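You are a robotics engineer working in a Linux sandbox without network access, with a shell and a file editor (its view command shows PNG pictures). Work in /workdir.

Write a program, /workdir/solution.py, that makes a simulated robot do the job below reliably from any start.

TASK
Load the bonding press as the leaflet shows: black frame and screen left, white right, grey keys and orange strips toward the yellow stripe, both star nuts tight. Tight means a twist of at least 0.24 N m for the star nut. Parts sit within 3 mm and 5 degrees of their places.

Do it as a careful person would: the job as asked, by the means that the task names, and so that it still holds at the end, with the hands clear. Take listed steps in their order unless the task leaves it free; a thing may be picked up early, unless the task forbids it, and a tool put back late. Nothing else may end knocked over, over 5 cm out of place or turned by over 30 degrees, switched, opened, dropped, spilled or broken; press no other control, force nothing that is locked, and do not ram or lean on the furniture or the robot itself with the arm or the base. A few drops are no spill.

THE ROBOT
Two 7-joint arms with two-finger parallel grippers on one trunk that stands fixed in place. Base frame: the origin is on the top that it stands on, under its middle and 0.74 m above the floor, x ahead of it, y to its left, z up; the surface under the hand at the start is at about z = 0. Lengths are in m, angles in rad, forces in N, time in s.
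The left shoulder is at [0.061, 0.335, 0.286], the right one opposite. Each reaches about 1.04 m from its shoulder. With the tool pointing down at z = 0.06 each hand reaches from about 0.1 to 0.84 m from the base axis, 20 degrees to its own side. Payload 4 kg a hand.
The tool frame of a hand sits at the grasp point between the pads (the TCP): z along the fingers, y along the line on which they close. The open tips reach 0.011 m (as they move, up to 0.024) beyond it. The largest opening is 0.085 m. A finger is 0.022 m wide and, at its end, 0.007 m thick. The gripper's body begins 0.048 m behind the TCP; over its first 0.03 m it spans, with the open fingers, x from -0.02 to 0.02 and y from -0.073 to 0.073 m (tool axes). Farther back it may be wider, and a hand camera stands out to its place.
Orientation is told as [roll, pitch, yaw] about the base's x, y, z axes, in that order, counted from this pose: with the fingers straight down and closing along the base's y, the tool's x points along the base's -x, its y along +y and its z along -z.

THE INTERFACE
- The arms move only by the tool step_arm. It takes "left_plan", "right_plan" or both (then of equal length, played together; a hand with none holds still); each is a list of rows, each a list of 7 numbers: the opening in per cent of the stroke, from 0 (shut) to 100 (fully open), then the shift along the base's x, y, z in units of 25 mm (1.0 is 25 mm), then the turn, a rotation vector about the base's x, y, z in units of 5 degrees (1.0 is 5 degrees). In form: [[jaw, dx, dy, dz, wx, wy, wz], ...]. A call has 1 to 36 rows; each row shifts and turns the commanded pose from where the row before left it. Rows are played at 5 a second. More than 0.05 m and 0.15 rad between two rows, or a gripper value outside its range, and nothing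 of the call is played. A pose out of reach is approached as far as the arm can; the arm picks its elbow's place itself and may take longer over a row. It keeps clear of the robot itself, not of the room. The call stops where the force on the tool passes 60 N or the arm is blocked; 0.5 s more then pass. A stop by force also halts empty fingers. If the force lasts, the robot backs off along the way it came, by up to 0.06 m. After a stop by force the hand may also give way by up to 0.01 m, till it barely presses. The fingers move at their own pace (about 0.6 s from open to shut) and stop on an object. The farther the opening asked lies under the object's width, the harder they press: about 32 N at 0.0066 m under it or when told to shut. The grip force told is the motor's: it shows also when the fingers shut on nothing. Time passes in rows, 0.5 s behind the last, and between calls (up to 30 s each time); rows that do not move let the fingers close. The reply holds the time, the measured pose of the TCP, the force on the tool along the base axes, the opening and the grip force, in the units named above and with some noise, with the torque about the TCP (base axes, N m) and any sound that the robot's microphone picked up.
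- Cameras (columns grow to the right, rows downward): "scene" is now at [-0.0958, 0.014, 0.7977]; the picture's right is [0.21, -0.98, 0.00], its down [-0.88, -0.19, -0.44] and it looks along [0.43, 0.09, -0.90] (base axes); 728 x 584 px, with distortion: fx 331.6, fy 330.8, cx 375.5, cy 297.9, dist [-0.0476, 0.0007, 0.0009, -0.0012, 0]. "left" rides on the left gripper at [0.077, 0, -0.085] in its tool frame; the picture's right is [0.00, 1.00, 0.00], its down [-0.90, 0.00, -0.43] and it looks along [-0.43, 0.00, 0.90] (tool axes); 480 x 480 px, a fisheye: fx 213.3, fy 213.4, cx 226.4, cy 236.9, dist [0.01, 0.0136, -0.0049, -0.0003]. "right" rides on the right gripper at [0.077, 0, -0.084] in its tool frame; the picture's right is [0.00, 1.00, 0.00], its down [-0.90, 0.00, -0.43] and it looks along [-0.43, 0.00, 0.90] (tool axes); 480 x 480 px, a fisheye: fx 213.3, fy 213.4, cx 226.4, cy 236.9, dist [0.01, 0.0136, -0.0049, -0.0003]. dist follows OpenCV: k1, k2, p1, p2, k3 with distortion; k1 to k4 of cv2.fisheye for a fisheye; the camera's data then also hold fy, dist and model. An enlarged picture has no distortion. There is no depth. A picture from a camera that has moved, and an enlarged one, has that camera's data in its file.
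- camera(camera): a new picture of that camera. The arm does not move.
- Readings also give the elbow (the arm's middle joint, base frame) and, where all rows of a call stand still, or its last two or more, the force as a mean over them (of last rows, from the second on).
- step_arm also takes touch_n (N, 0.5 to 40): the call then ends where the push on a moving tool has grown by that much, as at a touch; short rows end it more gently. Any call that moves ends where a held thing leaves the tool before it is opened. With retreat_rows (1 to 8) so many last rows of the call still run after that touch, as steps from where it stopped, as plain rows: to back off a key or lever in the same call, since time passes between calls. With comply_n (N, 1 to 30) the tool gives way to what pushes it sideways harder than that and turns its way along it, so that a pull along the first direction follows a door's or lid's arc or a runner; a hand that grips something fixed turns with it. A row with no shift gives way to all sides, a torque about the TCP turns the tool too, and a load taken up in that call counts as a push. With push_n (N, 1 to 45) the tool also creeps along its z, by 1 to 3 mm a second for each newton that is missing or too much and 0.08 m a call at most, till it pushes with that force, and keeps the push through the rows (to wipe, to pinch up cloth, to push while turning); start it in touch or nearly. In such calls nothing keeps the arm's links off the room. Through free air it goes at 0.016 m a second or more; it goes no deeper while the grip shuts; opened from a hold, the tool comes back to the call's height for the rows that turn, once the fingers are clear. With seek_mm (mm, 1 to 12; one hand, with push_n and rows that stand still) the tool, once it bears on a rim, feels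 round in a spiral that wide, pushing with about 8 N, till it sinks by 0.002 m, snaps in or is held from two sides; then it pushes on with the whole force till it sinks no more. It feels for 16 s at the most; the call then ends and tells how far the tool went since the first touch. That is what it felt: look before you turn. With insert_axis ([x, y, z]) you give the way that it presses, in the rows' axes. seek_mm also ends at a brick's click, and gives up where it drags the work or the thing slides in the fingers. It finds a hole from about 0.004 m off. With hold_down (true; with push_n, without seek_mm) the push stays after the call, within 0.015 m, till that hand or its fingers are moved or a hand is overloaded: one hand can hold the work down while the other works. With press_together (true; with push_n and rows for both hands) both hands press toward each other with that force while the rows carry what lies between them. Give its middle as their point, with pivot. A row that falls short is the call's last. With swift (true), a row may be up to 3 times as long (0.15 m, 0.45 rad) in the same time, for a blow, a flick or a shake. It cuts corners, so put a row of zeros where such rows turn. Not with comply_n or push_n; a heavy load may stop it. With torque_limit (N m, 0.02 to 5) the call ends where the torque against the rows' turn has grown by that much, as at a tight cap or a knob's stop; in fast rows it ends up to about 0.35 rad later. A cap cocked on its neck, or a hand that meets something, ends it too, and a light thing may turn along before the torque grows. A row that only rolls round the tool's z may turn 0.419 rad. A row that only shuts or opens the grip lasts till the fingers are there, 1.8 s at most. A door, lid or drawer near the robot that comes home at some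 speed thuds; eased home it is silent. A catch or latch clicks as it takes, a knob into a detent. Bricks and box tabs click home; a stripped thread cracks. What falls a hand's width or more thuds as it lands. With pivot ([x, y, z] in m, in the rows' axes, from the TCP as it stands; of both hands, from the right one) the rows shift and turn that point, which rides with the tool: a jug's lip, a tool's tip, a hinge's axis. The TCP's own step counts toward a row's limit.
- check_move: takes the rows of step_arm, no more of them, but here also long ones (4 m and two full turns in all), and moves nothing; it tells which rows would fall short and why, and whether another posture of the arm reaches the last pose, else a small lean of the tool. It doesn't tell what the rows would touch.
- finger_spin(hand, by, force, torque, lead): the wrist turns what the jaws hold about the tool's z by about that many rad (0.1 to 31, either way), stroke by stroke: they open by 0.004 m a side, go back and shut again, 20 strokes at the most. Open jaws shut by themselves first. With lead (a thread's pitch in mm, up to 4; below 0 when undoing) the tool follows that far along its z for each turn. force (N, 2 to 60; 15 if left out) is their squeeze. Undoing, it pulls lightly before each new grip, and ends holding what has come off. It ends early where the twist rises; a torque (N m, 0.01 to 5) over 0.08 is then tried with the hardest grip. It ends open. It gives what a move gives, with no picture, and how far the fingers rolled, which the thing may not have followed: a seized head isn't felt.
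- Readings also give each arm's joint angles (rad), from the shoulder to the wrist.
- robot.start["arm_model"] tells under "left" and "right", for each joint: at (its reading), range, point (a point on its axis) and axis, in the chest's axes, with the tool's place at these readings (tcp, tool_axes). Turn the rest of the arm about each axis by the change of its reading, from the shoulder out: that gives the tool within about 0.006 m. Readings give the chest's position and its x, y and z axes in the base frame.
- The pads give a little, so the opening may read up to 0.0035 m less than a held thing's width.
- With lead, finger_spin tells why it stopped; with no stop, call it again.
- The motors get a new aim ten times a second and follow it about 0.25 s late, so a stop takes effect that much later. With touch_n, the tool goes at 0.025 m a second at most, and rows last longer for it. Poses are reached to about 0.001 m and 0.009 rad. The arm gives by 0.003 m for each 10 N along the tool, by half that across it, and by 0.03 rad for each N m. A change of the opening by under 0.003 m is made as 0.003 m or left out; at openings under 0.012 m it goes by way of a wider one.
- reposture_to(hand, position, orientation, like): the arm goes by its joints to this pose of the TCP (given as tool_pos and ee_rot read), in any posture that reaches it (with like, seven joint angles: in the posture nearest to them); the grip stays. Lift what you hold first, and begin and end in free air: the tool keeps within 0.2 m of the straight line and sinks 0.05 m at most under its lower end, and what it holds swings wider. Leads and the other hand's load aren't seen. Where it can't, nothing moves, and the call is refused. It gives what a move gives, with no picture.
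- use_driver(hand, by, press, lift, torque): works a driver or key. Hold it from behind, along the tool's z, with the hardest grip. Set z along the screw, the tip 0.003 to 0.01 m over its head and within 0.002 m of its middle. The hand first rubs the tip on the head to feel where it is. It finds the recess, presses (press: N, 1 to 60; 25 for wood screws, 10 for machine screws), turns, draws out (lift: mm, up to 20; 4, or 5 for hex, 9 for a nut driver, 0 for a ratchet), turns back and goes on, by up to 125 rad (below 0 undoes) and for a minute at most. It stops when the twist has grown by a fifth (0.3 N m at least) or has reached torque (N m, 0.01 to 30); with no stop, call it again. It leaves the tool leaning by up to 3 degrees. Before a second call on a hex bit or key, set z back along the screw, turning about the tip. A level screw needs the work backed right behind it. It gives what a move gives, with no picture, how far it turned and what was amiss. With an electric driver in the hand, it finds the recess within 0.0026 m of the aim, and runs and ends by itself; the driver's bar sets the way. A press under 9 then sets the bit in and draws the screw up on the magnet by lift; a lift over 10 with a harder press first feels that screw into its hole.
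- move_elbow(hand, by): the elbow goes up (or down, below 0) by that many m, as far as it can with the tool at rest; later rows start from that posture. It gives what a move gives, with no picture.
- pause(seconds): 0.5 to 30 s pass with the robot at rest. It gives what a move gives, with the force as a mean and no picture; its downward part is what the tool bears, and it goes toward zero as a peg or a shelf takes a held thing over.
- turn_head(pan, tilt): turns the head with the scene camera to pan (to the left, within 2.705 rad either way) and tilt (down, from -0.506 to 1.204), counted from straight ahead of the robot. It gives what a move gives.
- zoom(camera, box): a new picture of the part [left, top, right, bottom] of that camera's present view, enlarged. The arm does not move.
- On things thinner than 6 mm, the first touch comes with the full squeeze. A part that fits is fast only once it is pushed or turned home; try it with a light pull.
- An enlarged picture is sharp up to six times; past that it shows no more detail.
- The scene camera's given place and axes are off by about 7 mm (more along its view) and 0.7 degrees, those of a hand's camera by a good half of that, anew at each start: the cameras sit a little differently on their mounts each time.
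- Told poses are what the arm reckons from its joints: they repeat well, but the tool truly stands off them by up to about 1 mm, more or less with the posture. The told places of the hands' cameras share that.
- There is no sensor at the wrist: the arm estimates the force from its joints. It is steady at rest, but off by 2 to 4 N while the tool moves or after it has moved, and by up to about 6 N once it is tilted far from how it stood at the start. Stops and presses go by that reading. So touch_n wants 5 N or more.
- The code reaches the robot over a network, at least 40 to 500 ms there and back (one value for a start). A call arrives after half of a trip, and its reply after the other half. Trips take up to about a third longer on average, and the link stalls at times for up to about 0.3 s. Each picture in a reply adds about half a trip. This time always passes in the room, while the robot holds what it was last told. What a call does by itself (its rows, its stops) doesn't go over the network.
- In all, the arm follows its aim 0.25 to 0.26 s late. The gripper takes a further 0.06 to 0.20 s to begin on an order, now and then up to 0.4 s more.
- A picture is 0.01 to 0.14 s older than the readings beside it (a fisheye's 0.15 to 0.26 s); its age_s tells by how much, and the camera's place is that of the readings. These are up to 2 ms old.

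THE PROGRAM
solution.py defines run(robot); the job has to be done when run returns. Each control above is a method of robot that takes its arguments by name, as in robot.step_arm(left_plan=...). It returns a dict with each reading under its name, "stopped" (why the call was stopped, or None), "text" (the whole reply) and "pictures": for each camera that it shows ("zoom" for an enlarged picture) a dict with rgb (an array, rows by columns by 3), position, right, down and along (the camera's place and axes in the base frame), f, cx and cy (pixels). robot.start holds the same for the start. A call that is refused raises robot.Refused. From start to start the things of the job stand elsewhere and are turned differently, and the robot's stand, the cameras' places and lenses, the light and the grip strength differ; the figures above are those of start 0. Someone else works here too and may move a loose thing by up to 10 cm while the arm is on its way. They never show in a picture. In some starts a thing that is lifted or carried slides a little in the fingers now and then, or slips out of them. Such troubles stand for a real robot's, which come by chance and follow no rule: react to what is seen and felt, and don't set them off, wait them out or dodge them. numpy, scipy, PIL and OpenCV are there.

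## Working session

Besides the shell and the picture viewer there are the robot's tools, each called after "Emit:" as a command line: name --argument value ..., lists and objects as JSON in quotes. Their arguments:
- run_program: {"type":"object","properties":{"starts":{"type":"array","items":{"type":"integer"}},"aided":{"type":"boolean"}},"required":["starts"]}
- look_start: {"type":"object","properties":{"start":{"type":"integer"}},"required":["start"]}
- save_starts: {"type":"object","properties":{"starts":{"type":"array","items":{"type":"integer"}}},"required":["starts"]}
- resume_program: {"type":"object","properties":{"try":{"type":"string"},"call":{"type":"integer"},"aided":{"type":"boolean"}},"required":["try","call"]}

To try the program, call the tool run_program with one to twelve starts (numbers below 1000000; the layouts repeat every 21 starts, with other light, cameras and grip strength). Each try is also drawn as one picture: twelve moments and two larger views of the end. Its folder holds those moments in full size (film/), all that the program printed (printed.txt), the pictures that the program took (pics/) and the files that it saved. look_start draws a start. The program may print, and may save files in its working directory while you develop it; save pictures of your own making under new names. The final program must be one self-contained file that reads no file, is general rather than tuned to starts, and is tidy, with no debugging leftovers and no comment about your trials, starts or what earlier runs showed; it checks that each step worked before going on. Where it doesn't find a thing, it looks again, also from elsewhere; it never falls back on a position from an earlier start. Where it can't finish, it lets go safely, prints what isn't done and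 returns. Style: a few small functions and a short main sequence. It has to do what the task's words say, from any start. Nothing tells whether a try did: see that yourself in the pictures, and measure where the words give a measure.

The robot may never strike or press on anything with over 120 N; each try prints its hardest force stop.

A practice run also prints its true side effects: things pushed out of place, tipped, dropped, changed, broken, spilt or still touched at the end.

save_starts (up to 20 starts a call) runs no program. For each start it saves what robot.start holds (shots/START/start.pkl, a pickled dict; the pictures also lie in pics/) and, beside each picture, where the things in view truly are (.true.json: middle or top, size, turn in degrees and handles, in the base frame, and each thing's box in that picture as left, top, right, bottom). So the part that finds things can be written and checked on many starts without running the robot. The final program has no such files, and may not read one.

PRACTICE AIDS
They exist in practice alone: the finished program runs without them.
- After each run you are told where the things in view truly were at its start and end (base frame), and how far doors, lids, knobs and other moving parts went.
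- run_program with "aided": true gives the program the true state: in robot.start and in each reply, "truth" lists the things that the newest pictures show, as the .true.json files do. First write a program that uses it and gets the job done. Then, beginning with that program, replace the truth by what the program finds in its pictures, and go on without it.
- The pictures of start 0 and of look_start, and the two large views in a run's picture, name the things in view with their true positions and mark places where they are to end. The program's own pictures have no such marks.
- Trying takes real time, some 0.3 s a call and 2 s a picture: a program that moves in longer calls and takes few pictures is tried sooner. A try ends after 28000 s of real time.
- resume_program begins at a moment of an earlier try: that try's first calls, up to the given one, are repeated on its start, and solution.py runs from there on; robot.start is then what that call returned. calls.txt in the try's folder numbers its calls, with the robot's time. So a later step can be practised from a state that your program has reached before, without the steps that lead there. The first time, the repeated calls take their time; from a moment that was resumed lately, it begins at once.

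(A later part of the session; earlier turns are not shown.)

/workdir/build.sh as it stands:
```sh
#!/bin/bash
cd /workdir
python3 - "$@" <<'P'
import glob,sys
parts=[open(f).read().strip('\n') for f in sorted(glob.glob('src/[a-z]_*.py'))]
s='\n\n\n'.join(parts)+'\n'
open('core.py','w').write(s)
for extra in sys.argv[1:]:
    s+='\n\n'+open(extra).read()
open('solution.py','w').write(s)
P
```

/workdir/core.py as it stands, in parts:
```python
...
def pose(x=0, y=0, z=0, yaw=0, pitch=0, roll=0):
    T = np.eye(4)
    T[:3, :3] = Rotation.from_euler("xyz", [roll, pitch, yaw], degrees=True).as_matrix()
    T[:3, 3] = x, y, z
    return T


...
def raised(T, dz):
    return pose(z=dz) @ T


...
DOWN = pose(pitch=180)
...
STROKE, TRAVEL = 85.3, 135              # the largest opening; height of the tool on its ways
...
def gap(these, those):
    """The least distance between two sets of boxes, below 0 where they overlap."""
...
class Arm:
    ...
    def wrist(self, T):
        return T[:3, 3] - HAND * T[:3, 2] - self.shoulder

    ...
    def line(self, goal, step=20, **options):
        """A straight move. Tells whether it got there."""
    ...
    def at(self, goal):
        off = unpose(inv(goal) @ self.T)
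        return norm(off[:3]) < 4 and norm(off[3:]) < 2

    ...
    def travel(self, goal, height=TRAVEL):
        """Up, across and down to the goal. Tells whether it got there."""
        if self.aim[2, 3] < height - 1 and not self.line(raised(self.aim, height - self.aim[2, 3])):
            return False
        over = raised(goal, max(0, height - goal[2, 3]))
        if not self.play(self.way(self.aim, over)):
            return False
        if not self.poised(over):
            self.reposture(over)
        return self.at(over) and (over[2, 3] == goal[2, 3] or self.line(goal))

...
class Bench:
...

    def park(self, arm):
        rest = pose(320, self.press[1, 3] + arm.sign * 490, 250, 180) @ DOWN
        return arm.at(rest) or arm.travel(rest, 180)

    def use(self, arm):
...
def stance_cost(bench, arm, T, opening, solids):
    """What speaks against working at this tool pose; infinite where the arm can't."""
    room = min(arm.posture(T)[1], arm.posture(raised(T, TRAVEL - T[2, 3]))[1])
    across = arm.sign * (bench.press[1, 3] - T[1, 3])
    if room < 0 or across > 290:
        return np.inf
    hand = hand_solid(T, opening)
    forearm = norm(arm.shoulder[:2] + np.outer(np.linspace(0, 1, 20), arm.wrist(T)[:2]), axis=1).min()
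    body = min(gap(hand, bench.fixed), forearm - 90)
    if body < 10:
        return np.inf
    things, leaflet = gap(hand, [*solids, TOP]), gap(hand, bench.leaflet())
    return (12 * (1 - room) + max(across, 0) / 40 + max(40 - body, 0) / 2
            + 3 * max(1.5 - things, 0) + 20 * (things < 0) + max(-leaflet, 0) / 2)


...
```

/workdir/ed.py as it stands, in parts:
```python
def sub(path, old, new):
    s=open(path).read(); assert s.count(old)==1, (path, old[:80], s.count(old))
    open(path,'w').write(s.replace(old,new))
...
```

```bash
cd /workdir && sed -n 315,420p src/e_job.py; cat t25.py; cat x_cfg.py x_resume.py
```

```text
def choose_drag(bench, part, T, limit=np.inf, aside=(0, 0)):
    """The best arm and touch with which to slide the part to T, if they cost less than the limit."""
    solids, best = bench.obstacles(but=part), Plan(limit)
    top = max(z1 for x0, x1, y0, y1, _, z1 in part.kind.boxes if x0 < 0 < x1 and y0 < 0 < y1)
    for tilt, yaw, arm in itertools.product((0, 20, -20), range(0, 360, 30), bench.arms):
        touch = pose(*aside, top + 11 * np.sin(np.radians(abs(tilt))), yaw, tilt) @ pose(z=tip_reach(0)) @ DOWN
        cost = abs(tilt) * .4
        for end in (part.T, T):
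            cost += stance_cost(bench, arm, end @ touch, 0, solids) / 2 if cost < best.cost else 0
        if cost < best.cost:
            best = Plan(cost, arm, touch, inv(bench.press) @ T, "drag")
    return best


def choose_levelling(bench, part, sense):
    """A slide of a leaning part onto (1) or off (-1) the thing that it leans on."""
    way = sense * np.r_[-part.T[:2, 2], 0] / norm(part.T[:2, 2])
    return choose_drag(bench, part, pose(*35 * way) @ part.T, aside=10 * way @ part.T[:3, :2])


def quarter_turns(T):
    """The two strokes that right a nut lying on its head at T, by way of its rim. Gives for each
    the width that is gripped, first the hub's and then the star's, and the tool's poses before and after."""
    star = [T @ pose(z=z, pitch=pitch) for z, pitch in ((6.1, 180), (17, 90), (13.5, 0))]
    for width, tips, before, after in zip((17.5, 38), ((-8, 0, 20.2), (-4.2, 0, 12.8)), star, star[1:]):
        take = T @ pose(*tips, 0, 45) @ pose(z=tip_reach(width)) @ DOWN
        yield width, take, after @ inv(before) @ take


def choose_righting(bench, part, T, limit):
    """The best arm and direction with which to right an upturned nut at T, if they cost less than the limit."""
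    solids, best = bench.obstacles(but=part), Plan(limit)
    for yaw, arm in itertools.product(range(30, 360, 60), bench.arms if T[2, 3] < 5 else ()):
        site = level(T, 0) @ pose(yaw=yaw)
        (_, take, _), (_, _, give) = quarter_turns(site)
        stances = [take, site @ pose(z=35) @ DOWN, give]
        cost = sum(stance_cost(bench, arm, stance, 48, solids) for stance in stances) / 2
        if cost < best.cost and np.ptp([arm.posture(stance)[0][6] for stance in stances]) < 2.5:
            best = Plan(cost, arm, inv(level(T, 0)) @ take, inv(bench.press) @ site, "right")
    return best


def route(bench, part, place, failed):
    """The next leg of a part's way: to its place, or to a spot where it can be gripped better."""
    def last_leg(T, failed=(), limit=np.inf):
        if kind is UPTURNED_NUT:
            return choose_righting(bench, part, T, limit)
        return choose(bench, part, T, seat, failed, limit)

    kind, solids, seat = part.kind, bench.obstacles(but=part), bench.press @ place
    if len(failed) in (2, 5) and lean(part.T) > 8 and kind.name != "nut":
        slide = choose_levelling(bench, part, 1 if len(failed) == 2 else -1)
        if slide.arm:
            return slide
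    best = last_leg(part.T, failed)
    least = best.cost
    spots = [seat @ pose(yaw=180)] if kind in FRAMES else []
    spots += [T for T in bench.vacant if gap(solid(kind, T), solids) > 20 and apart(part.T, seat) > 4]
    spots = [(T, False) for T in spots if apart(T, part.T) > 30]
    if kind.name != "nut" and part.T[2, 3] < 5:
        shifted = [pose(yaw=yaw) @ pose(25, yaw=-yaw) @ part.T for yaw in range(0, 360, 45)]
        spots += [(T, True) for T in shifted if gap(solid(kind, T), solids) > 8]
    for T, dragged in spots:
        onward = last_leg(T, limit=least - DETOUR)
        if onward.arm:
            limit = least - DETOUR - onward.cost
            leg = choose_drag(bench, part, T, limit) if dragged else choose(bench, part, part.T, T, failed, limit)
            if leg.arm:
                best, least = leg, DETOUR + leg.cost + onward.cost
    if not best.arm:
        raise GiveUp(f"no arm reaches the {kind.name}")
    return best


# ---------------------------------------------------------------- taking and setting down

def look_at(bench, arm, part):
    """Measures a part where it should be. Gives the picture, or None if the part isn't there."""
    kind = part.kind
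    walls = [box for mould in bench.seated(MOULD) for box in solid(MOULD, mould.T)[1:]]
    studs = [(bench.press, box) for box in STUDS]
    view = arm.view(studs) if kind is BAR else arm.view(walls, surround(kind, part.T, 20))
    for look in kind.looks:
        T, match = settle(view, look, part.T)
        if match > (.5 if look is kind else .62):
            part.T = T
            return view
    return None


def approach(bench, part, plan):
    """Brings the fingertips just over the part. Gives "there", "missed", or "moved" or "gone"
    if the part wasn't where expected."""
    arm, kind, expected = plan.arm, part.kind, part.T
    bench.use(arm)
    arm.opening = min(kind.width + 24, STROKE)
    if not arm.travel(raised(part.T @ plan.grip, 75)):
        return "missed"
    for clear in (kind.hull[:, 2].max() - kind.tips + 8, 0):
        if part.T[2, 3] < 4:
            part.T = level(part.T, 0)
        if not look_at(bench, arm, part):
            return "gone"
        if np.abs(unpose(inv(expected) @ part.T)).max() > 10:
            return "moved"
import re,glob,numpy as np
from core import *
out=[]
for d in sorted(glob.glob('runs/036*')+glob.glob('runs/04[01]*')+glob.glob('runs/02[0-7]*')):
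    txt=open(d+'/printed.txt').read()
    m=re.search(r'calibrated .*\] \[ *([-\d.]+) +([-\d.]+) +([-\d.]+) *\] \[',txt)
    if not m: continue
    py=float(m[2])
    lines=txt.split('\n')
    for i,l in enumerate(lines):
        m=re.search(r'route <([a-zUP ]+) \[([^\]]*)\]> -> <(\w+) cost (\d+) grip \[([^\]]*)\]',l)
        if not m: continue
        T=pose(*map(float,m[2].split()))@pose(*map(float,m[5].split()))@DOWN
        s=1 if m[3]=='left' else -1
        w=T[:3,3]-HAND*T[:3,2]; sh=np.array([61,-s*335]); up=sh+.11*(np.array([320,py-s*490])-sh)
        res=next((x.split('-> ')[1] for x in lines[i:] if 'approach ->' in x),'')
        out.append((round(norm(w[:2]-up)),d[5:],m[1],m[3],m[4],w.round(),res))
for o in sorted(out,key=lambda o:o[0])[:26]: print(*o)
print(len(out))
CASES = {1293.8: ("027_start2", 815, 0), 1034.7: ("027_start8", 743, 0), 1177.1: ("027_start5", 777, 0), 1086.4: ("027_start12", 774, 1),
         1249.1: ("027_start11", 768, 0), 1119.0: ("027_start3", 688, 1), 
1171.7: ("027_start14", 694, 0)}
_search0 = search
def search(bench, kind, arm=None):
    if arm: arm.view(); print("   LIES", kind.name, _true(kind, arm.T))
    return _search0(bench, kind, arm)
def _run0(robot):
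    RESUME = CASES[min(CASES, key=lambda t: abs(t - robot.start["time_s"]))]; print(RESUME, robot.start["time_s"])
    bench, step = _restore(robot, *RESUME[:2])
    for a in bench.arms:
        if len(RESUME) > 2: a.aim, a.opening = a.T, a.width
    try:
        if len(RESUME) > 2:
            kind, side = STEPS[step]
            bench.parts.remove(max(bench.loose(kind), key=lambda part: side * part.T[1, 3])); search(bench, kind, bench.arms[RESUME[2]])
        for kind, side in STEPS[step:step + 1]: install(bench, kind, side)
        print("The step is done")
    except GiveUp as e: print("Stopped", e)
    withdraw(bench)
```

```bash
cd /workdir && cat dev.py; cat ed.py; cat q.sh; cat sum.py; ls; ls tries 2>/dev/null | tail -40
```

```text
# ---- development logging (not part of the final program)
import pickle as _pk, time as _tm, traceback as _tb, sys as _sys
np.set_printoptions(precision=2, suppress=True, linewidth=200)
_L = {"pics": [], "fits": []}
_now = [0.0, 0]
class _Proxy:
    def __init__(s, r): s._r = r; s.start = r.start; s.Refused = r.Refused
    def __getattr__(s, n):
        f = getattr(s._r, n)
        def call(**kw):
            try: r = f(**kw)
            except s._r.Refused as e:
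                print("   REFUSED", n, e); raise
            _now[1] += 1
            _now[0] = r.get("time_s", _now[0])
            if n == "finger_spin":
                h = kw["hand"]; print("   SPIN", _now, r.get("fingers rolled"), r.get("strokes"), r[h + "_tool_pos"], r[h + "_joint angles"], r[h + "_torque"], r["stopped"])
            elif r.get("stopped") and "as much as was asked" not in r["stopped"]: print("   STOP", _now, n, r["stopped"][:230])
            elif r.get("stopped"):
                h = "left" if "left_plan" in kw else "right"; print("      touch", _now, kw.get("touch_n"), r["stopped"][:18], "of", len(kw[h + "_plan"]), "z", r[h + "_tool_pos"][2], r[h + "_wrist_force"], _sys._getframe(3).f_code.co_name)
            _last[0] = r
            if r.get("truth") and n in ("camera", "zoom"): _truth[0] = r["truth"]
            for k in r:
                if "sound" in k or "heard" in k: print("   SOUND", _now, n, k, r[k])
                
            return r
        return call
_truth = [[]]
def _true(kind, T):
    w = kind.name.split()
    c = [t for t in _truth[0] if all(x in t["name"] for x in w) and "rest" not in t["name"] and "leaflet" not in t["name"]]
    if not c: return "truth ?"
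    t = min(c, key=lambda t: norm(np.array(t["centre"]) * 1000 - T[:3, 3]))
    return f"truth {np.rint(np.array(t['centre']) * 1000).astype(int)} {t['yaw']} t{t['tilt']}"
_KEYS = set(); _last = [None]
_fit0 = fit
def fit(views, kind, start, leeway=FLAT, reach=5):
    T, q = _fit0(views, kind, start, leeway, reach)
    for v in views:
        if not hasattr(v, "idx"):
            v.idx = len(_L["pics"])
            _L["pics"].append(dict(lens={**v.lens, "rgb": cv2.imencode(".jpg", v.lens["rgb"], [1, 96, cv2.IMWRITE_JPEG_SAMPLING_FACTOR, cv2.IMWRITE_JPEG_SAMPLING_FACTOR_444])[1]}, T=v.T, solids=v.solids, call=_now[1]))
    f = _sys._getframe(1); who = []
    while f and len(who) < 4: who.append(f.f_code.co_name); f = f.f_back
    _L["fits"].append(dict(v=[v.idx for v in views], kind=("upturned nut" if kind in UPTURNED_NUT.looks else kind.name) + " faint" * (kind.contrast == .06), start=start, leeway=leeway, reach=reach, T=T, q=q, who=who, call=_now[1]))
    return T, q
def _show(x):
    if isinstance(x, np.ndarray) and x.shape == (4, 4): return str(unpose(x))
    if isinstance(x, Plan): return f"<{x.arm.name} cost {x.cost:.0f} grip {unpose(x.grip @ DOWN)} to {unpose(x.place)[:4]}{'' if x.manner == 'carry' else ' ' + x.manner.upper()}>"
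    if isinstance(x, Part): return f"<{'UP' * (x.kind is UPTURNED_NUT)}{x.kind.name} {unpose(x.T)}>"
    if isinstance(x, (Kind, Arm)): return x.name
    if isinstance(x, (list, tuple)): return "[" + ", ".join(map(_show, x)) + "]"
    if isinstance(x, View): return "view"
    return str(x)
def _trace(name, args=(), q=False):
    f = globals().get(name)
    if f is None: return
    def g(*a, **k):
        n = len(_L["fits"])
        r = f(*a, **k)
        qs = " q=%.2f/%d #%d" % (max(x["q"] for x in _L["fits"][n:]), len(_L["fits"]) - n, _L["fits"][-1]["v"][0]) if q and len(_L["fits"]) > n else ""
        if name == "inspect": qs += " " + _true(a[2].kind, a[2].T) + ("" if a[2].offset is None else " lies " + _show(inv(a[3]) @ a[2].offset))
        if name == "look_at": qs += " " + _true(a[2].kind, a[2].T)
        if name == "resists": qs += " " + _true(NUT, a[1].T) + " " + str([round(float(unpose(f["T"])[3] % 60), 1) for f in _L["fits"][n:] if f["q"] > .55])
        if name == "bear_down": qs += " short %.1f" % (a[0].T[2, 3] - a[2][2, 3])
        if not (name == "detect" and not r): print(f" [{_now[1]}] {name}", *[_show(a[i]) for i in args], "->", _show(r) + qs)
        return r
    globals()[name] = g
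for _n, _a, _q in [("detect", (1, 3), 1), ("route", (1,), 0), ("look_at", (2,), 1), ("approach", (), 0), ("grasp", (), 0), ("drag", (), 0), ("topple", (1,), 0), ("right", (), 0), ("in_hand", (), 1), ("sight", (), 1), ("set_in", (), 0), ("search", (1,), 0), ("inspect", (), 0), ("bear_down", (), 0), ("resists", (), 1)]: _trace(_n, _a, _q)
_cal0 = calibrate
def calibrate(bench):
    ms = [a.mount for a in bench.arms]; _cal0(bench); print("calibrated", *[unpose(inv(m) @ a.mount).round(1) for m, a in zip(ms, bench.arms)], unpose(bench.press)[[0, 1, 3]], [round(float(f["q"]), 2) for f in _L["fits"] if f["reach"] == 2])
_jaws0 = Arm.jaws
def _jaws(s, o):
    tq = s.reply[s.name + "_torque"][2]; _jaws0(s, o); print(f"      jaws {o:.0f}: width {s.width:.1f} squeeze {s.squeeze:.1f} z {s.T[2,3]:.1f} F", s.reply[s.name + "_wrist_force"], "tq before", tq)
Arm.jaws = _jaws
_L["states"] = {}
_inst0 = install
def install(bench, kind, side):
    _L["states"][_now[1]] = dict(step=STEPS.index((kind, side)), press=bench.press, mounts=[a.mount for a in bench.arms], aims=[a.aim for a in bench.arms], openings=[a.opening for a in bench.arms],
        parts=[{**vars(p), "kind": p.kind.name} for p in bench.parts], start={k: bench.robot.start[k] for k in ("arm_model", "pictures")},
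        extra={k: v for k, v in vars(bench).items() if k not in ("robot", "arms", "press", "parts", "fixed")})
    print("==", kind.name, side, "at call", _now)
    _inst0(bench, kind, side)
def _restore(robot, run, call):
    import glob
    st = _pk.load(open(glob.glob(f"/workdir/runs/{run}*/log.pkl")[0], "rb"))["states"][call]
    robot.start = {**robot.start, **st["start"]}
    _now[1] = call
    bench = Bench(robot); kinds = {k.name: k for k, _ in STEPS}
    bench.press = st["press"]; bench.parts = [Part(**{**p, "kind": kinds[p["kind"]]}) for p in st["parts"]]
    vars(bench).update(st["extra"])
    for a, m, aim, o in zip(bench.arms, st["mounts"], st["aims"], st["openings"]): a.mount, a.aim, a.opening = m, aim, o
    return bench, st["step"]
_B = []
_prep0 = prepare
def prepare(bench):
    _B.append(bench); _prep0(bench)
def _after(robot): pass
_run0 = run
def run(robot):
    t = _tm.time(); _KEYS.update(robot.start)
    robot = _Proxy(robot)
    try: _run0(robot); _after(robot)
    except Exception: print("CRASH", _tb.format_exc())
    _pk.dump(_L, open("log.pkl", "wb"))
    print("END", _now, "real %.0f s" % (_tm.time() - t), "cpu %.0f" % _tm.process_time())
    print("=" * 2000)
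def sub(path, old, new):
    s=open(path).read(); assert s.count(old)==1, (path, old[:80], s.count(old))
    open(path,'w').write(s.replace(old,new))
def func(path, name, new):
    import re
    s=open(path).read()
    m=re.search(r'^def '+name+r'\(.*?(?=^\S|\Z)', s[:], re.S|re.M) 
    a=s.index('\ndef '+name+'(')+1
    m=re.search(r'\n\n\n(?=\S)', s[a:]); b=a+m.start()+1 if m else len(s)
    if new.strip(): open(path,'w').write(s[:a]+new.strip('\n')+'\n'+s[b:])
    else: open(path,'w').write(s[:a]+s[b+2:])
A,B,C,D,E=('src/'+n for n in ('a_geom.py','b_parts.py','c_vision.py','d_arm.py','e_job.py'))
#!/bin/bash
# only the steps where something unusual happened
python3 sum.py $1 | python3 -c "
import sys,re
for l in sys.stdin:
    l=l.rstrip()
    if l.startswith('###'): print(l[:230]); continue
    if 'calibrated' in l: continue
    n=l.count('|'); m=re.search(r'@(\d+)',l)
    late='mould 1' in l and int(m[1])>115
    if late or re.search(r'SLIP|GONE|NOGR|NODR|MOVED|!|res-|CRASH|REFUS|STOP|ih0\.[0-4]|la0\.[0-4]',l) or n!=1 and not ('nut' in l and n==2) or ('astray' in l and 'nut' not in l) or not re.search(r't0 \([^)]*\)$',l): print(re.sub(r' +',' ',l)[:${2:-330}])
"
import re,sys,glob
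for pat in sys.argv[1:]:
  for d in sorted(glob.glob(f'runs/{pat}*')):
    t=[l for l in open(d+'/printed.txt').read().splitlines() if l.strip()]
    print('###',d,[l for l in t if l.startswith(('END','Stopped','The press','CRASH'))])
    cur=None; ev=[]
    def flush():
        if cur: print(f'  {cur:22s}',' '.join(ev))
    for l in t:
        if l.startswith('calibrated'): print('  ',l[:130])
        if l.startswith('== '): flush(); cur=re.sub(r' at call \[\S+ (\d+)\]',r' @\1',l[3:]); ev=[]
        elif not cur: continue
        elif ' route ' in l:
            m=re.search(r'<(\w)\w+ cost (\S+) grip \[(.*?)\]',l); g=m[3].split(); ev.append(f"|{m[1].upper()}{m[2]}/t{float(g[4]):.0f}"+('/drag' if 'DRAG' in l else '/right' if 'RIGHT' in l else '')+('/UP' if 'UPnut' in l else ''))
        elif 'approach ->' in l and 'there' not in l: ev.append(l.split()[-1].upper())
        elif 'grasp -> False' in l: ev.append('NOGRASP')
        elif 'drag -> False' in l: ev.append('NODRAG')
        elif 'right -> False' in l: ev.append('NORIGHT')
        elif 'LIES' in l: ev.append('('+re.search(r' (t\d+|\?) ',l+' ')[1]+')')
        elif 'left the tool' in l: ev.append(('DROP@' if 'DROPPED' in l else 'SLIP@')+re.search(r', (\d+)\]',l)[1])
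        elif 'STOP' in l or 'REFUSED' in l: ev.append('<'+l.strip()[:110]+'>')
        elif ' search ' in l: ev.append('found@'+re.search(r'\[(\d+)\]',l)[1])
        elif 'bear_down ->' in l: ev.append('s'+l.split('short ')[1]+('' if 'True' in l else '!'))
        elif 'in_hand ->' in l or 'look_at' in l and '-> view' in l:
            q=float(re.search(r'q=(\S+?)/',l)[1])
            if q<.62: ev.append(('ih' if 'in_hand' in l else 'la')+f'{q}'+re.search(r'#\d+',l)[0])
        elif 'SPIN' in l: ev.append('spin')
        elif 'resists' in l: ev.append('res'+('+' if '-> True' in l else '-'))
        elif 'inspect ->' in l:
            m=re.search(r'-> (\w+) truth (\[.*?\] \S+ t\S+|\?)(?: lies \[(.*?)\])?',l)
            ev.append(m[1] if m[1]!='seated' else 'OK '+re.sub(r'\s+',' ',m[2])+' ('+' '.join(f'{float(x):.1f}' for x in m[3].split()[:3])+')')
    flush()
ba.py
ba1.py
ba2.py
base0.py
build.sh
core.py
core_bak.py
dev.py
e1.py
ed.py
kin0.py
lg.py
meas0.py
meas1.py
mont.py
p1.py
p2.py
p3.py
p4.py
p5.py
pics
q.sh
q2.sh
rect.py
runs
shots
show.sh
solution.py
src
src_020
src_022
src_027
src_036
src_040
start0
sum.py
t1.py
t10.py
t11.py
t12.py
t13.py
t14.py
t15.py
t16.py
t17.py
t18.py
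t19.py
t2.py
t20.py
t21.py
t22.py
t23.py
t24.py
t25.py
t3.py
t4.py
t5.py
t6.py
t7.py
t8.py
t9.py
tplan.py
tv.py
tv2.py
view
x_bar.py
x_cfg.py
x_drop.py
x_lean.py
x_probe.py
x_resume.py
x_st.py
x_tight.py
x_tq.py
x_tq2.py
x_tq3.py
```

```bash
cd /workdir && grep -n "== pad 1" -A60 runs/041_start60/printed.txt | cut -c1-260 | head -90; sed -n 318,345p runs/041_start60/calls.txt | cut -c1-200; python3 t25.py
```

```text
127:== pad 1 at call [512.2, 302]
128- [302] route <pad [ 225.5  -357.69   14.37  161.6     0.05   -0.01]> -> <left cost 16 grip [ 0.    0.   19.13  0.   -0.    0.  ] to [  0.  52.  33. 180.]>
129- [307] look_at <pad [ 225.26 -357.04   14.63  161.64    0.01   -0.  ]> -> view q=0.94/1 #83 truth ?
130- [310] look_at <pad [ 225.14 -356.82   14.6   161.66    0.04   -0.01]> -> view q=1.00/1 #84 truth ?
131- [310] approach -> there
132-      jaws 53: width 56.7 squeeze 14.7 z 33.6 F [-1.4, 1.2, 1.7] tq before -0.06
133- [314] grasp -> True
134-   STOP [538.9, 316] step_arm stopped in row 5 (left hand): the held thing left the tool; the commanded pose is now the measured one
135- [316] set_in -> False
136-      jaws 65: width 64.8 squeeze 0.1 z 120.1 F [1.0, -0.9, 0.5] tq before 0.17
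137- [324] detect left pad -> [<pad [ 233.66 -308.81   19.53  155.44    0.51   -6.46]>] q=0.90/42 #86
138- [324] search pad -> <pad [ 233.66 -308.81   19.53  155.44    0.51   -6.46]>
139- [324] route <pad [ 233.66 -308.81   19.53  155.44    0.51   -6.46]> -> <left cost 19 grip [18.    0.   19.13  0.   -0.    0.  ] to [  0.  52.  33. 180.]>
140-   REFUSED reposture_to it found no way there; nothing moved
141- [325] approach -> missed
142- [325] route <pad [ 233.66 -308.81   19.53  155.44    0.51   -6.46]> -> <left cost 31 grip [18.    0.   19.13  0.   -0.    0.  ] to [  0.  52.  33. 180.]>
143-   REFUSED reposture_to it found no way there; nothing moved
144- [326] approach -> missed
145- [326] route <pad [ 233.66 -308.81   19.53  155.44    0.51   -6.46]> -> <left cost 43 grip [18.    0.   19.13  0.   -0.    0.  ] to [  0.  52.  33. 180.]>
146-   REFUSED reposture_to it found no way there; nothing moved
147- [327] approach -> missed
148- [327] route <pad [ 233.66 -308.81   19.53  155.44    0.51   -6.46]> -> <left cost 55 grip [18.    0.   19.13  0.   -0.    0.  ] to [  0.  52.  33. 180.]>
149-   REFUSED reposture_to it found no way there; nothing moved
150- [328] approach -> missed
151- [328] route <pad [ 233.66 -308.81   19.53  155.44    0.51   -6.46]> -> <left cost 67 grip [18.    0.   19.13  0.   -0.    0.  ] to [  0.  52.  33. 180.]>
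152-   REFUSED reposture_to it found no way there; nothing moved
153- [329] approach -> missed
154- [329] route <pad [ 233.66 -308.81   19.53  155.44    0.51   -6.46]> -> <right cost 79 grip [-20.95   0.    21.71   0.   -20.     0.  ] to [  0.  52.  33. 180.]>
155-Stopped: the left arm can't get out of the way. Not done: pad (left), pad (right), block (left), block (right), bar (across), nut (left), nut (right)
156-END [561.4, 332] real 328 s cpu 35
157-................................................................................................................................................................................................................................................................
318 542.5 s step_arm
319 543.7 s step_arm
320 544.9 s step_arm
321 546.2 s pause
322 546.4 s camera
323 548.6 s pause
324 548.9 s zoom
325 550.8 s step_arm
326 552.3 s step_arm
327 553.9 s step_arm
328 555.7 s step_arm
329 557.6 s step_arm
330 559.5 s step_arm
331 560.4 s step_arm
332 561.4 s step_arm
115 027_start2 pad left 21 [ 200. -337.  342.] there
115 041_start60 pad left 19 [ 199. -334.  346.] missed
115 041_start60 pad left 31 [ 199. -334.  346.] missed
115 041_start60 pad left 43 [ 199. -334.  346.] missed
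115 041_start60 pad left 55 [ 199. -334.  346.] missed
115 041_start60 pad left 67 [ 199. -334.  346.] missed
121 021_start2 pad left 23 [ 208. -347.  341.] there
121 027_start2 pad left 23 [ 208. -347.  341.] there
121 040_start44 pad left 23 [ 208. -346.  342.] there
123 041_start65 pad left 22 [ 210. -346.  342.] there
125 027_start2 nut left 116 [ 203. -317.  318.] gone
127 027_start2 nut left 85 [ 193. -295.  331.] gone
132 021_start13 black frame right 10 [205. 300. 340.] there
132 027_start13 black frame right 10 [205. 300. 340.] there
132 041_start55 black frame right 10 [206. 300. 341.] there
133 027_start2 nut left 107 [ 206. -305.  321.] gone
135 020_start18 pad left 16 [ 224. -358.  343.] there
136 036_start39 pad left 16 [ 225. -357.  342.] there
136 041_start60 pad left 16 [ 225. -358.  343.] there
145 027_start8 nut left 105 [ 224. -315.  315.] gone
146 022_start9 pad left 12 [ 209. -275.  343.] there
146 036_start30 pad left 12 [ 211. -276.  343.] there
146 040_start51 pad left 12 [ 210. -275.  343.] there
147 027_start2 nut left 105 [ 226. -315.  316.] gone
147 027_start8 nut left 78 [ 217. -296.  329.] gone
147 027_start8 UPnut left 68 [ 216. -295.  344.] gone
1361
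```

```bash
cd /workdir && python3 - <<'P'
from ed import *
sub(D,'''        """Up, across and down to the goal. Tells whether it got there."""
        if self.aim[2, 3] < height - 1 and not self.line(raised(self.aim, height - self.aim[2, 3])):
            return False
''','''        """Up, across and down to the goal. Tells whether it got there."""
        if self.aim[2, 3] < height - 1:
            self.line(raised(self.aim, height - self.aim[2, 3]))
        if self.aim[2, 3] < min(height, TRAVEL) - 20:
            return False
''')
sub(E,'''    def park(self, arm):
        rest = pose(320, self.press[1, 3] + arm.sign * 490, 250, 180) @ DOWN
        return arm.at(rest) or arm.travel(rest, 180)
''','''    def berth(self, sign):
        """Where the left (1) or right (-1) hand waits."""
        return pose(320, self.press[1, 3] + sign * 490, 250, 180) @ DOWN

    def park(self, arm):
        return arm.at(self.berth(arm.sign)) or arm.travel(self.berth(arm.sign), 180)
''')
sub(E,'''    forearm = norm(arm.shoulder[:2] + np.outer(np.linspace(0, 1, 20), arm.wrist(T)[:2]), axis=1).min()
    body = min(gap(hand, bench.fixed), forearm - 90)
''','''    forearm = arm.shoulder[:2] + np.outer(np.linspace(0, 1, 20), arm.wrist(T)[:2])
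    other_arm = .89 * arm.shoulder[:2] * [1, -1] + .11 * bench.berth(-arm.sign)[:2, 3]
    body = min(gap(hand, bench.fixed), norm(forearm, axis=1).min() - 90, norm(forearm[-1] - other_arm) - 108)
''')
P
./build.sh; cat tplan.py; ls shots
```

```text
import pickle, json, time
from lg import *
from tv import truth
class R:
    def __init__(s,st): s.start=st
    def camera(s,camera): return s.start
for s in map(int,sys.argv[1:]):
    st=pickle.load(open(f'shots/{s}/start.pkl','rb')); b=Bench(R(st))
    v=View(st['pictures']['scene'])
    T,q=max((fit([v],PRESS,T,(30,30,10,15,.3,.3)) for T in spot(v,PRESS,(150,420,-400,400),0,4)),key=lambda f:f[1])
    b.press=pose(208 if s==13 else 258,round(T[1,3]/50)*50); b.parts=[Part(k,T) for k,T in truth(s)]
    b.rests=[(level(part.T, 0), REST) for part in b.parts if part.kind.store]
    b.vacant = ([level(part.T, 0) for part in b.parts if part.kind in (MOULD, BLOCK)] + [b.press @ pose(135, y, 0, 90) for y in (-90, 0, 90)])
    out=f'{s} press {unpose(b.press)[[0,1,3]].round()} q {q:.2f} n={len(b.parts)}: '; t0=time.time(); F=''
    for kind,side in STEPS:
        if not b.loose(kind): out+=f' ?{kind.name}'; 
        place=pose(0, side * (POST if kind is NUT else NEST), kind.seat, 90 * (kind is BAR))
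        part=max(b.loose(kind) or [Part(kind,b.press@place)], key=lambda part: side * part.T[1, 3]); origin=part.T
        try:
            for leg in range(3):
                p=route(b,part,place,[]); direct=apart(p.place,place)<1 and abs(wrap(unpose(inv(place)@p.place)[3],kind.turn))<1
                tilt=unpose(p.grip@DOWN)[4]; sh=apply(p.grip,[0,0,tip_reach(kind.width)])[0]
                if p.cost>18 or abs(tilt)>15 or not direct: out+=f' | {kind.name}{side} {p.arm.name[0]} c{p.cost:.0f} t{tilt:.0f} s{sh:.0f}'+('' if direct else ' '+p.manner.upper())
                if p.manner=='carry':
                    a=p.arm; a.T=a.aim=part.T@p.grip; a.width=kind.width; rec=[]
                    a.line=lambda *x,**k: True; a.poised=lambda T: True; a.play=lambda ps: rec.extend(ps) or True
                    t1=time.time(); goal=raised(b.press@p.place@p.grip,kind.entry+22); ferry(b,a,part,goal)
                    zs=[(T@inv(p.grip))[2,3] for T in rec]; n0=len(a.way(raised(a.aim,goal[2,3]-a.aim[2,3]),goal))
                    step=max([norm((B-A)[:3,3]) for A,B in zip(rec,rec[1:])]+[0])
                    F+=f' {kind.name[0]}{kind.noun[0]}:{max(zs):.0f}/{np.mean(zs):.0f}'+('d' if len(rec)!=n0 else '')+(f' STEP{step:.0f}' if step>45 else '')+(f' {time.time()-t1:.0f}s' if time.time()-t1>8 else '')
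                part.T=b.press@p.place
                if direct: break
        except GiveUp as e: out+=f' | !!! {e} {unpose(part.T)[:4]}'
        part.side=side; part.T=b.press@place
    print(out, '%.0fs'%(time.time()-t0)); print('    ',F)
0
1
10
11
12
13
14
15
16
17
18
19
2
3
4
5
6
7
8
9
```

```bash
cd /workdir && nproc && (for s in 2 13 18 9 8 0 1 3 4 5 6 7 10 11 12 14 15 16 17 19; do echo $s; done | xargs -P 8 -n 1 timeout 500 python3 tplan.py 2>&1 | grep press | sort -n | cut -c1-250)
```

```text
2
0 press [258. 150.   0.] q 0.97 n=13:  | mould1 l c8 t-15 s3 | mould-1 r c9 t-20 s-4 | black frame1 l c17 t-20 s-4 | white frame-1 l c20 t-10 s2 | pad-1 r c19 t-20 s-4 | nut1 l c0 t-0 s-0 CARRY 57s
1 press [258. 150.   0.] q 0.97 n=13:  | mould-1 r c11 t-25 s-5 | black frame1 l c24 t-30 s-6 | white frame-1 l c20 t-20 s4 CARRY | bar0 l c0 t-0 s0 DRAG | nut1 l c0 t-0 s-0 CARRY | nut-1 r c11 t15 s1 CARRY 89s
2 press [ 258. -150.    0.] q 0.97 n=13:  | mould1 l c11 t-25 s-5 | white frame-1 l c27 t-15 s3 | pad1 l c25 t-5 s17 | pad-1 r c20 t-25 s-5 | nut-1 r c0 t-0 s-0 CARRY 55s
3 press [258. 150.   0.] q 0.96 n=13:  | mould-1 r c9 t-20 s4 | black frame1 l c17 t-20 s-4 | white frame-1 l c25 t-10 s2 | nut1 l c0 t-0 s-0 CARRY 62s
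4 press [258. -50.   0.] q 0.95 n=13:  | white frame-1 l c17 t-15 s3 | pad-1 r c16 t-20 s-4 | nut1 l c4 t-10 s2 CARRY 57s
5 press [258.  50.   0.] q 0.97 n=13:  | mould1 l c8 t-20 s4 | mould-1 r c13 t-30 s-6 | white frame-1 l c43 t-15 s-15 | pad-1 r c24 t-25 s-5 | block1 r c4 t-0 s-0 DRAG | bar0 l c0 t-0 s0 DRAG 66s
6 press [258. 150.   0.] q 0.98 n=13:  | mould-1 r c13 t-30 s-6 | black frame1 l c21 t-25 s-5 | white frame-1 l c24 t-10 s2 | pad-1 r c25 t-30 s-6 | bar0 r c0 t-0 s0 DRAG | nut1 l c0 t-0 s0 CARRY 66s
7 press [ 258. -150.    0.] q 0.95 n=13:  | mould1 l c11 t-25 s5 | white frame-1 l c28 t-15 s3 | pad1 r c25 t-25 s-5 | pad-1 r c16 t-20 s-4 | nut-1 r c0 t-0 s0 CARRY 61s
8 press [ 258. -150.    0.] q 0.94 n=13:  | mould1 l c9 t-20 s-4 | white frame-1 l c36 t-20 s4 | pad1 r c24 t-25 s-5 | pad-1 r c16 t-20 s-4 | nut-1 r c0 t-0 s-0 CARRY 57s
9 press [258. -50.   0.] q 0.95 n=13:  | mould1 l c13 t-30 s6 | white frame-1 l c31 t-20 s4 | pad-1 r c23 t-25 s-5 51s
10 press [258.  50.   0.] q 0.96 n=13:  | white frame-1 l c22 t-10 s2 | pad-1 r c20 t-25 s-5 | nut1 l c4 t10 s1 CARRY | nut-1 r c8 t-15 s1 CARRY 73s
11 press [258. -50.   0.] q 0.96 n=13:  | mould1 l c7 t-15 s-3 | mould-1 r c7 t-15 s-3 | white frame-1 l c21 t-20 s4 | pad-1 r c18 t-20 s-4 | nut1 l c16 t-40 s-4 CARRY | nut-1 r c10 t20 s2 CARRY 71s
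12 press [258. 150.   0.] q 0.96 n=13:  | mould-1 r c14 t-30 s-6 | black frame1 l c17 t-20 s-4 | white frame-1 l c22 t-10 s2 | pad-1 r c13 t-15 s-3 | nut1 l c10 t15 s1 CARRY 61s
13 press [208. 100.   0.] q 0.98 n=13:  | mould1 l c6 t-15 s-3 | mould-1 r c7 t-15 s-3 | white frame-1 l c22 t-25 s5 CARRY | black screen1 l c19 t5 s-1 | pad1 r c14 t-15 s-3 | nut1 l c0 t-0 s0 CARRY 72s
14 press [258.  50.   0.] q 0.96 n=13:  | mould-1 r c11 t-25 s5 | white frame-1 l c40 t-15 s-15 48s
15 press [258.  50.   0.] q 0.94 n=13:  | mould1 l c7 t-15 s-3 | mould-1 r c8 t-15 s-3 | white frame-1 l c40 t-15 s-15 | pad-1 r c27 t-30 s-6 36s
16 press [258. 150.   0.] q 0.97 n=13:  | mould-1 r c30 t-45 s10 | black frame1 l c13 t-15 s-3 | pad-1 r c13 t-15 s-3 | nut1 l c0 t-0 s0 CARRY 33s
17 press [258. 150.   0.] q 0.97 n=13:  | black frame1 l c13 t-15 s-3 | pad-1 r c16 t-15 s-3 | bar0 r c0 t-0 s0 DRAG | nut1 l c0 t-0 s0 CARRY 32s
18 press [ 258. -150.    0.] q 0.97 n=13:  | mould1 l c11 t-25 s-5 | white frame-1 l c36 t-20 s4 | pad1 r c22 t-20 s-4 | pad-1 r c18 t-20 s-4 | nut-1 r c4 t10 s-1 CARRY 54s
19 press [258. -50.   0.] q 0.96 n=13:  | white frame-1 l c19 t-15 s3 | pad-1 r c15 t-15 s-3 | block-1 r c1 t-0 s0 DRAG | block-1 r c20 t-45 s8 | nut-1 l c16 t-20 s2 CARRY 33s
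```

```bash
cd /workdir && for s in 2 7 8 9 13 18; do for d in runs/04[01]_start*; do n=${d##*start}; if [ $((n % 21)) = $s ]; then echo "layout $s $d"; python3 sum.py ${d#runs/} | grep -E "^  (pad|black frame|white frame)" | sed -E 's/ +/ /g' | cut -c1-110; fi; done; done
```

```text
layout 2 runs/040_start44
 black frame 1 @137 |L0/t-0 s0.4 OK ? (0.0 -0.0 -0.0)
 white frame -1 @171 |L28/t-15 s-0.1 OK ? (0.2 -0.3 -0.0)
 pad 1 @296 |L23/t-0 s0.1 OK ? (0.2 -0.3 -0.4)
 pad -1 @329 |R20/t-25 s-0.1 OK ? (0.5 -0.3 -0.3)
layout 2 runs/041_start65
 black frame 1 @154 |L0/t-0 SLIP@169 found@177 |L10/t5 s0.5 OK ? (0.3 -0.2 -0.1)
 white frame -1 @210 |L28/t-15 s0.6 OK ? (0.5 0.4 0.0)
 pad 1 @332 |L22/t-0 s-0.2 OK ? (0.1 -0.0 -0.2)
 pad -1 @365 |R20/t-25 s-0.5 OK ? (0.1 0.8 -0.5)
layout 7 runs/040_start49
 black frame 1 @148 |L1/t-0 s0.6 OK ? (-0.1 -0.5 0.2)
 white frame -1 @181 |L35/t-20 s0.5 OK ? (0.0 -0.4 0.0)
 pad 1 @320 |R26/t-25 s-0.4 OK ? (0.4 -0.1 -0.5)
 pad -1 @353 |R16/t-20 s-0.5 OK ? (0.4 0.6 -0.6)
layout 8 runs/040_start50
 black frame 1 @149 |L6/t-0 s0.8 OK ? (0.1 -0.1 0.0)
 white frame -1 @182 |L37/t-20 s0.1 OK ? (0.3 -0.0 -0.1)
 pad 1 @303 |R24/t-25 s-0.3 OK ? (0.6 0.1 -0.3)
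 pad -1 @337 |R16/t-20 s-0.4 OK ? (1.9 -0.1 -0.2)
layout 9 runs/040_start51
 black frame 1 @151 |R7/t-0 s0.9 OK ? (0.3 0.1 0.3)
 white frame -1 @184 |L32/t-20 s0.4 OK ? (0.1 -0.2 0.0)
 pad 1 @311 |L12/t-0 s-0.5 OK ? (-0.1 -0.1 -0.5)
 pad -1 @343 |R24/t-25 s-0.8 OK ? (-0.5 -0.1 -0.6)
layout 13 runs/041_start55
 black frame 1 @143 |R10/t-0 s0.4 OK ? (-0.0 0.4 0.2)
 white frame -1 @175 |L22/t-25 s0.1 astray |R7/t-0 astray s0.3 OK ? (-0.0 -0.0 -0.3)
 pad 1 @340 |R14/t-15 s-0.4 OK ? (-0.4 0.3 -0.2)
 pad -1 @374 |R25/t-30 s-0.6 OK ? (-0.0 0.5 -0.7)
layout 18 runs/041_start60
 black frame 1 @149 |R8/t-0 s0.5 OK ? (0.1 0.3 0.1)
 white frame -1 @181 |L37/t-20 s0.2 OK ? (0.2 0.1 -0.3)
 pad 1 @302 |L16/t-0 SLIP@316 found@324 |L19/t-0 <REFUSED reposture_to it found no way there; nothing moved> M
```

```bash
cd /workdir && echo 'CASES = {548.9: ("041_start60", 302, 0), 557.6: ("041_start60", 302, 0)}' > x_cfg.py && ./build.sh dev.py x_cfg.py x_resume.py
```

```text
(no output)
```

Emit:
resume_program --try "041_start60" --call 329

```text
start 60: the program ran to its end; ended at 666 s after 71 calls; force stops 0; side effects: none; picture: runs/045_start60/film.png
truly, at the start (base frame, m): alignment mould middle [0.29, 0.359, 0.014], turned -7.0 degrees; black phone frame middle [0.163, 0.094, 0.017], turned -92.0 degrees; black front screen middle [0.313, 0.182, 0.016], turned 88.0 degrees; silicone pad middle [0.226, -0.357, 0.017], turned -108.0 degrees; pressure block middle [0.388, -0.344, 0.01], turned 86.0 degrees; alignment mould middle [0.278, -0.64, 0.014], turned 37.0 degrees; white phone frame middle [0.167, 0.188, 0.017], turned 88.0 degrees; white front screen middle [0.309, 0.089, 0.016], turned -92.0 degrees; silicone pad middle [0.196, -0.447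, 0.017], turned -108.0 degrees; pressure block middle [0.418, -0.479, 0.01], turned -179.0 degrees; bridge bar middle [0.385, -0.126, 0.006], turned -82.0 degrees; star nut middle [0.431, 0.179, 0.01], turned 154.0 degrees; star nut middle [0.469, -0.616, 0.01], turned 97.0 degrees; sealed cragfil carton middle [0.621, -0.455, 0.052], turned -89.0 degrees; press leaflet middle [0.599, -0.142, 0.133], turned -90.0 degrees; ribbed mat rest middle [0.211, -0.402, 0.007], turned -108.0 degrees
truly, at the end (base frame, m): alignment mould middle [0.258, -0.098, 0.03], turned -90.0 degrees; black phone frame middle [0.258, -0.098, 0.027], turned -90.0 degrees; black front screen middle [0.258, -0.098, 0.031], turned -90.0 degrees; silicone pad middle [0.258, -0.098, 0.035], turned -90.0 degrees; pressure block middle [0.388, -0.344, 0.01], turned 86.0 degrees; alignment mould middle [0.258, -0.202, 0.03], turned 90.0 degrees; white phone frame middle [0.258, -0.202, 0.027], turned -90.0 degrees; white front screen middle [0.258, -0.202, 0.031], turned -90.0 degrees; silicone pad middle [0.196, -0.447, 0.017], turned -108.0 degrees; pressure block middle [0.418, -0.479, 0.01], turned -179.0 degrees; bridge bar middle [0.385, -0.126, 0.006], turned -82.0 degrees; star nut middle [0.431, 0.179, 0.01], turned 154.0 degrees; star nut middle [0.469, -0.616, 0.01], turned 97.0 degrees; ribbed screen rest middle [0.235, 0.139, 0.007], turned -92.0 degrees; ribbed mat rest middle [0.211, -0.402, 0.007], turned -108.0 degrees; sealed cragfil carton middle [0.617, -0.585, 0.052], turned -92.0 degrees
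 257.66 -149.24   -0.05   -0.02    0.     -0.03] q=0.61/1 #11
 [363] bear_down -> True short 0.4
 [363] set_in -> True
      jaws 65: width 65.1 squeeze 0.0 z 52.7 F [-0.2, -2.0, -0.4] tq before 0.08
 [368] look_at <pad [258.49 -98.03  33.78 179.79  -0.03   0.  ]> -> view q=0.88/1 #13 truth ?
 [370] sight -> [ 257.79 -149.48    0.72   -0.11   -0.02   -0.04] q=0.81/1 #13
 [370] inspect -> seated truth ? lies [ 0.62 -0.56  0.08 -0.1   0.05  0.04]
The step is done
END [665.4, 372] real 43 s cpu 7
=============================================================================================================================================================================================================================================================================================================================================================================================================================================================================================================================================================================================================================================================================================================================================================================================================================================================================================================================================================================================================================================================================================================================================================================================================================================================================================================================================================================================================================================================================================================================================================================================================================================================================================================================================================================================================================================================================================================================================================================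===================================================================================================
```

```bash
cd /workdir && rm -rf src_046 && cp -r src src_046 && ./build.sh dev.py
```

```text
(no output)
```

Emit:
run_program --starts '[86,76,81,72,70,71,107,97,102,68,69,73]'

```text
start 86: the program ran to its end; ended at 1321 s after 595 calls; force stops 0; side effects: none; picture: runs/046_start86/film.png
truly, at the start (base frame, m): alignment mould middle [0.229, 0.351, 0.014], turned -108.0 degrees; black phone frame middle [0.197, 0.068, 0.017], turned -78.0 degrees; black front screen middle [0.321, 0.19, 0.016], turned 102.0 degrees; silicone pad middle [0.192, -0.35, 0.017], turned -81.0 degrees; pressure block middle [0.392, -0.355, 0.01], turned -92.0 degrees; alignment mould middle [0.105, -0.602, 0.014], turned -124.0 degrees; white phone frame middle [0.178, 0.16, 0.017], turned 102.0 degrees; white front screen middle [0.34, 0.098, 0.016], turned -78.0 degrees; silicone pad middle [0.207, -0.443, 0.017], turned -81.0 degrees; pressure block middle [0.372, -0.69, 0.01], turned -8.0 degrees; bridge bar middle [0.414, -0.15, 0.006], turned -84.0 degrees; star nut middle [0.448, 0.264, 0.01], turned 83.0 degrees; star nut middle [0.259, -0.557, 0.01], turned 41.0 degrees; press leaflet middle [0.589, -0.156, 0.133], turned -87.0 degrees; sealed cragfil carton middle [0.621, -0.455, 0.052], turned -89.0 degrees; sealed cragfil carton middle [0.617, -0.585, 0.052], turned -93.0 degrees
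truly, at the end (base frame, m): alignment mould middle [0.258, -0.098, 0.03], turned -90.0 degrees; black phone frame middle [0.259, -0.098, 0.027], turned -90.0 degrees; black front screen middle [0.258, -0.098, 0.031], turned -90.0 degrees; silicone pad middle [0.259, -0.098, 0.035], turned -90.0 degrees; pressure block middle [0.259, -0.098, 0.048], turned -90.0 degrees; alignment mould middle [0.258, -0.202, 0.03], turned -90.0 degrees; white phone frame middle [0.258, -0.202, 0.027], turned -90.0 degrees; white front screen middle [0.258, -0.202, 0.031], turned -90.0 degrees; silicone pad middle [0.259, -0.201, 0.035], turned -90.0 degrees; pressure block middle [0.258, -0.202, 0.048], turned 90.0 degrees; bridge bar middle [0.258, -0.151, 0.064], turned -90.0 degrees; star nut middle [0.258, -0.028, 0.08], turned -1.0 degrees; star nut middle [0.258, -0.272, 0.08], turned 58.0 degrees; ribbed screen rest middle [0.256, 0.128, 0.007], turned -78.0 degrees; sealed cragfil carton middle [0.617, -0.585, 0.052], turned -93.0 degrees; sealed ampelvo carton middle [0.619, 0.29, 0.051], turned -88.0 degrees
sists -> True q=0.81/10 #148 truth ? [29.3, 29.3, 29.3, 29.3, 28.4, 28.4, 28.4]
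      jaws 42: width 42.0 squeeze 0.2 z 103.7 F [1.4, -0.2, 0.7] tq before -0.02
 [591] look_at <nut [ 257.68 -271.45   69.85   88.36    0.01    0.  ]> -> view q=0.78/2 #149 truth ?
 [593] sight -> [ 257.41 -149.42    0.35   -0.11    0.01    0.  ] q=0.83/1 #149
 [593] inspect -> seated truth ? lies [ 0.5   0.38 -0.48 28.47  0.   -0.01]
The press is loaded and both nuts are tight.
END [1320.9, 595] real 653 s cpu 40
=============================================================================================================================================================================================================================================================================================================================================================================================================================================================================================================================================================================================================================================================================================================================================================================================================================================================================================================================================================================================================================================================================================================================================================================================================================================================================================================================================================================================================================================================================================================================================================================================================================================================================================================================================================================================================================================================================================================================================================================================================================================================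===================

start 76: the program ran to its end; ended at 1454 s after 644 calls; force stops 0; side effects: none; picture: runs/046_start76/film.png
truly, at the start (base frame, m): alignment mould middle [0.202, 0.555, 0.014], turned 23.0 degrees; black phone frame middle [0.206, 0.3, 0.017], turned -93.0 degrees; black front screen middle [0.357, 0.386, 0.016], turned 87.0 degrees; silicone pad middle [0.12, -0.098, 0.017], turned -75.0 degrees; pressure block middle [0.372, -0.113, 0.01], turned -96.0 degrees; alignment mould middle [0.27, -0.375, 0.014], turned -111.0 degrees; white phone frame middle [0.211, 0.393, 0.017], turned 87.0 degrees; white front screen middle [0.352, 0.292, 0.016], turned -93.0 degrees; silicone pad middle [0.145, -0.189, 0.017], turned -75.0 degrees; pressure block middle [0.337, -0.194, 0.01], turned -89.0 degrees; bridge bar middle [0.338, 0.077, 0.006], turned -90.0 degrees; star nut middle [0.386, 0.491, 0.01], turned -11.0 degrees; star nut middle [0.386, -0.271, 0.01], turned 167.0 degrees; sealed cragfil carton middle [0.571, -0.205, 0.052], turned -89.0 degrees; press leaflet middle [0.558, 0.114, 0.133], turned -88.0 degrees; sealed ampelvo carton middle [0.561, 0.41, 0.051], turned -91.0 degrees
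truly, at the end (base frame, m): alignment mould middle [0.208, 0.152, 0.03], turned -90.0 degrees; black phone frame middle [0.208, 0.152, 0.027], turned -90.0 degrees; black front screen middle [0.208, 0.152, 0.031], turned -90.0 degrees; silicone pad middle [0.209, 0.153, 0.035], turned -90.0 degrees; pressure block middle [0.207, 0.153, 0.048], turned -90.0 degrees; alignment mould middle [0.208, 0.048, 0.03], turned -90.0 degrees; white phone frame middle [0.208, 0.048, 0.027], turned -90.0 degrees; silicone pad middle [0.209, 0.047, 0.035], turned -90.0 degrees; pressure block middle [0.209, 0.047, 0.048], turned -90.0 degrees; bridge bar middle [0.208, 0.101, 0.064], turned -90.0 degrees; star nut middle [0.208, 0.222, 0.08], turned -55.0 degrees; star nut middle [0.208, -0.022, 0.08], turned -175.0 degrees; sealed ampelvo carton middle [0.569, 0.54, 0.051], turned -88.0 degrees; sealed cragfil carton middle [0.567, -0.335, 0.052], turned -92.0 degrees; sealed ampelvo carton middle [0.565, 0.665, 0.051], turned -90.0 degrees; sealed cragfil carton middle [0.573, -0.46, 0.052], turned -88.0 degrees
-> True q=0.86/10 #157 truth ? [35.3, 35.3, 35.3, 35.3, 35.3, 34.9, 34.9, 34.9, 34.9]
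      jaws 42: width 42.4 squeeze 0.0 z 103.9 F [-1.0, 0.6, -0.8] tq before 0.21
 [640] look_at <nut [208.01 -21.02  70.26  94.86   0.02  -0.01]> -> view q=0.88/1 #158 truth ?
 [642] sight -> [207.71 101.41  -0.14  -0.27   0.01  -0.02] q=0.75/1 #158
 [642] inspect -> seated truth ? lies [  0.88  -0.05   0.36 -24.87  -0.02   0.01]
The press is loaded and both nuts are tight.
END [1454.0, 644] real 724 s cpu 58
===================================================================================================================================================================================================================================================================================================================================================================================================================================================================================================================================================================================================================================================================================================================================================================================================================================================================================================================================================================================================================================================================================================================================================================================================================================================================================================================================================================================================================================================================================================================================================================================================================================================================================================================================================================================================================================================================================================================================================================================================================================================================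=============

start 81: the program ran to its end; ended at 1390 s after 585 calls; force stops 0; side effects: none; picture: runs/046_start81/film.png
truly, at the start (base frame, m): alignment mould middle [0.29, 0.359, 0.014], turned -7.0 degrees; black phone frame middle [0.163, 0.094, 0.017], turned -92.0 degrees; black front screen middle [0.313, 0.182, 0.016], turned 88.0 degrees; silicone pad middle [0.226, -0.357, 0.017], turned -108.0 degrees; pressure block middle [0.388, -0.344, 0.01], turned 86.0 degrees; alignment mould middle [0.278, -0.64, 0.014], turned 37.0 degrees; white phone frame middle [0.167, 0.188, 0.017], turned 88.0 degrees; white front screen middle [0.309, 0.089, 0.016], turned -92.0 degrees; silicone pad middle [0.196, -0.447, 0.017], turned -108.0 degrees; pressure block middle [0.418, -0.479, 0.01], turned -179.0 degrees; bridge bar middle [0.385, -0.126, 0.006], turned -82.0 degrees; star nut middle [0.431, 0.179, 0.01], turned 154.0 degrees; star nut middle [0.469, -0.616, 0.01], turned 97.0 degrees; sealed cragfil carton middle [0.617, -0.585, 0.052], turned -92.0 degrees; sealed cragfil carton middle [0.621, -0.455, 0.052], turned -89.0 degrees; sealed cragfil carton middle [0.623, -0.71, 0.052], turned -88.0 degrees
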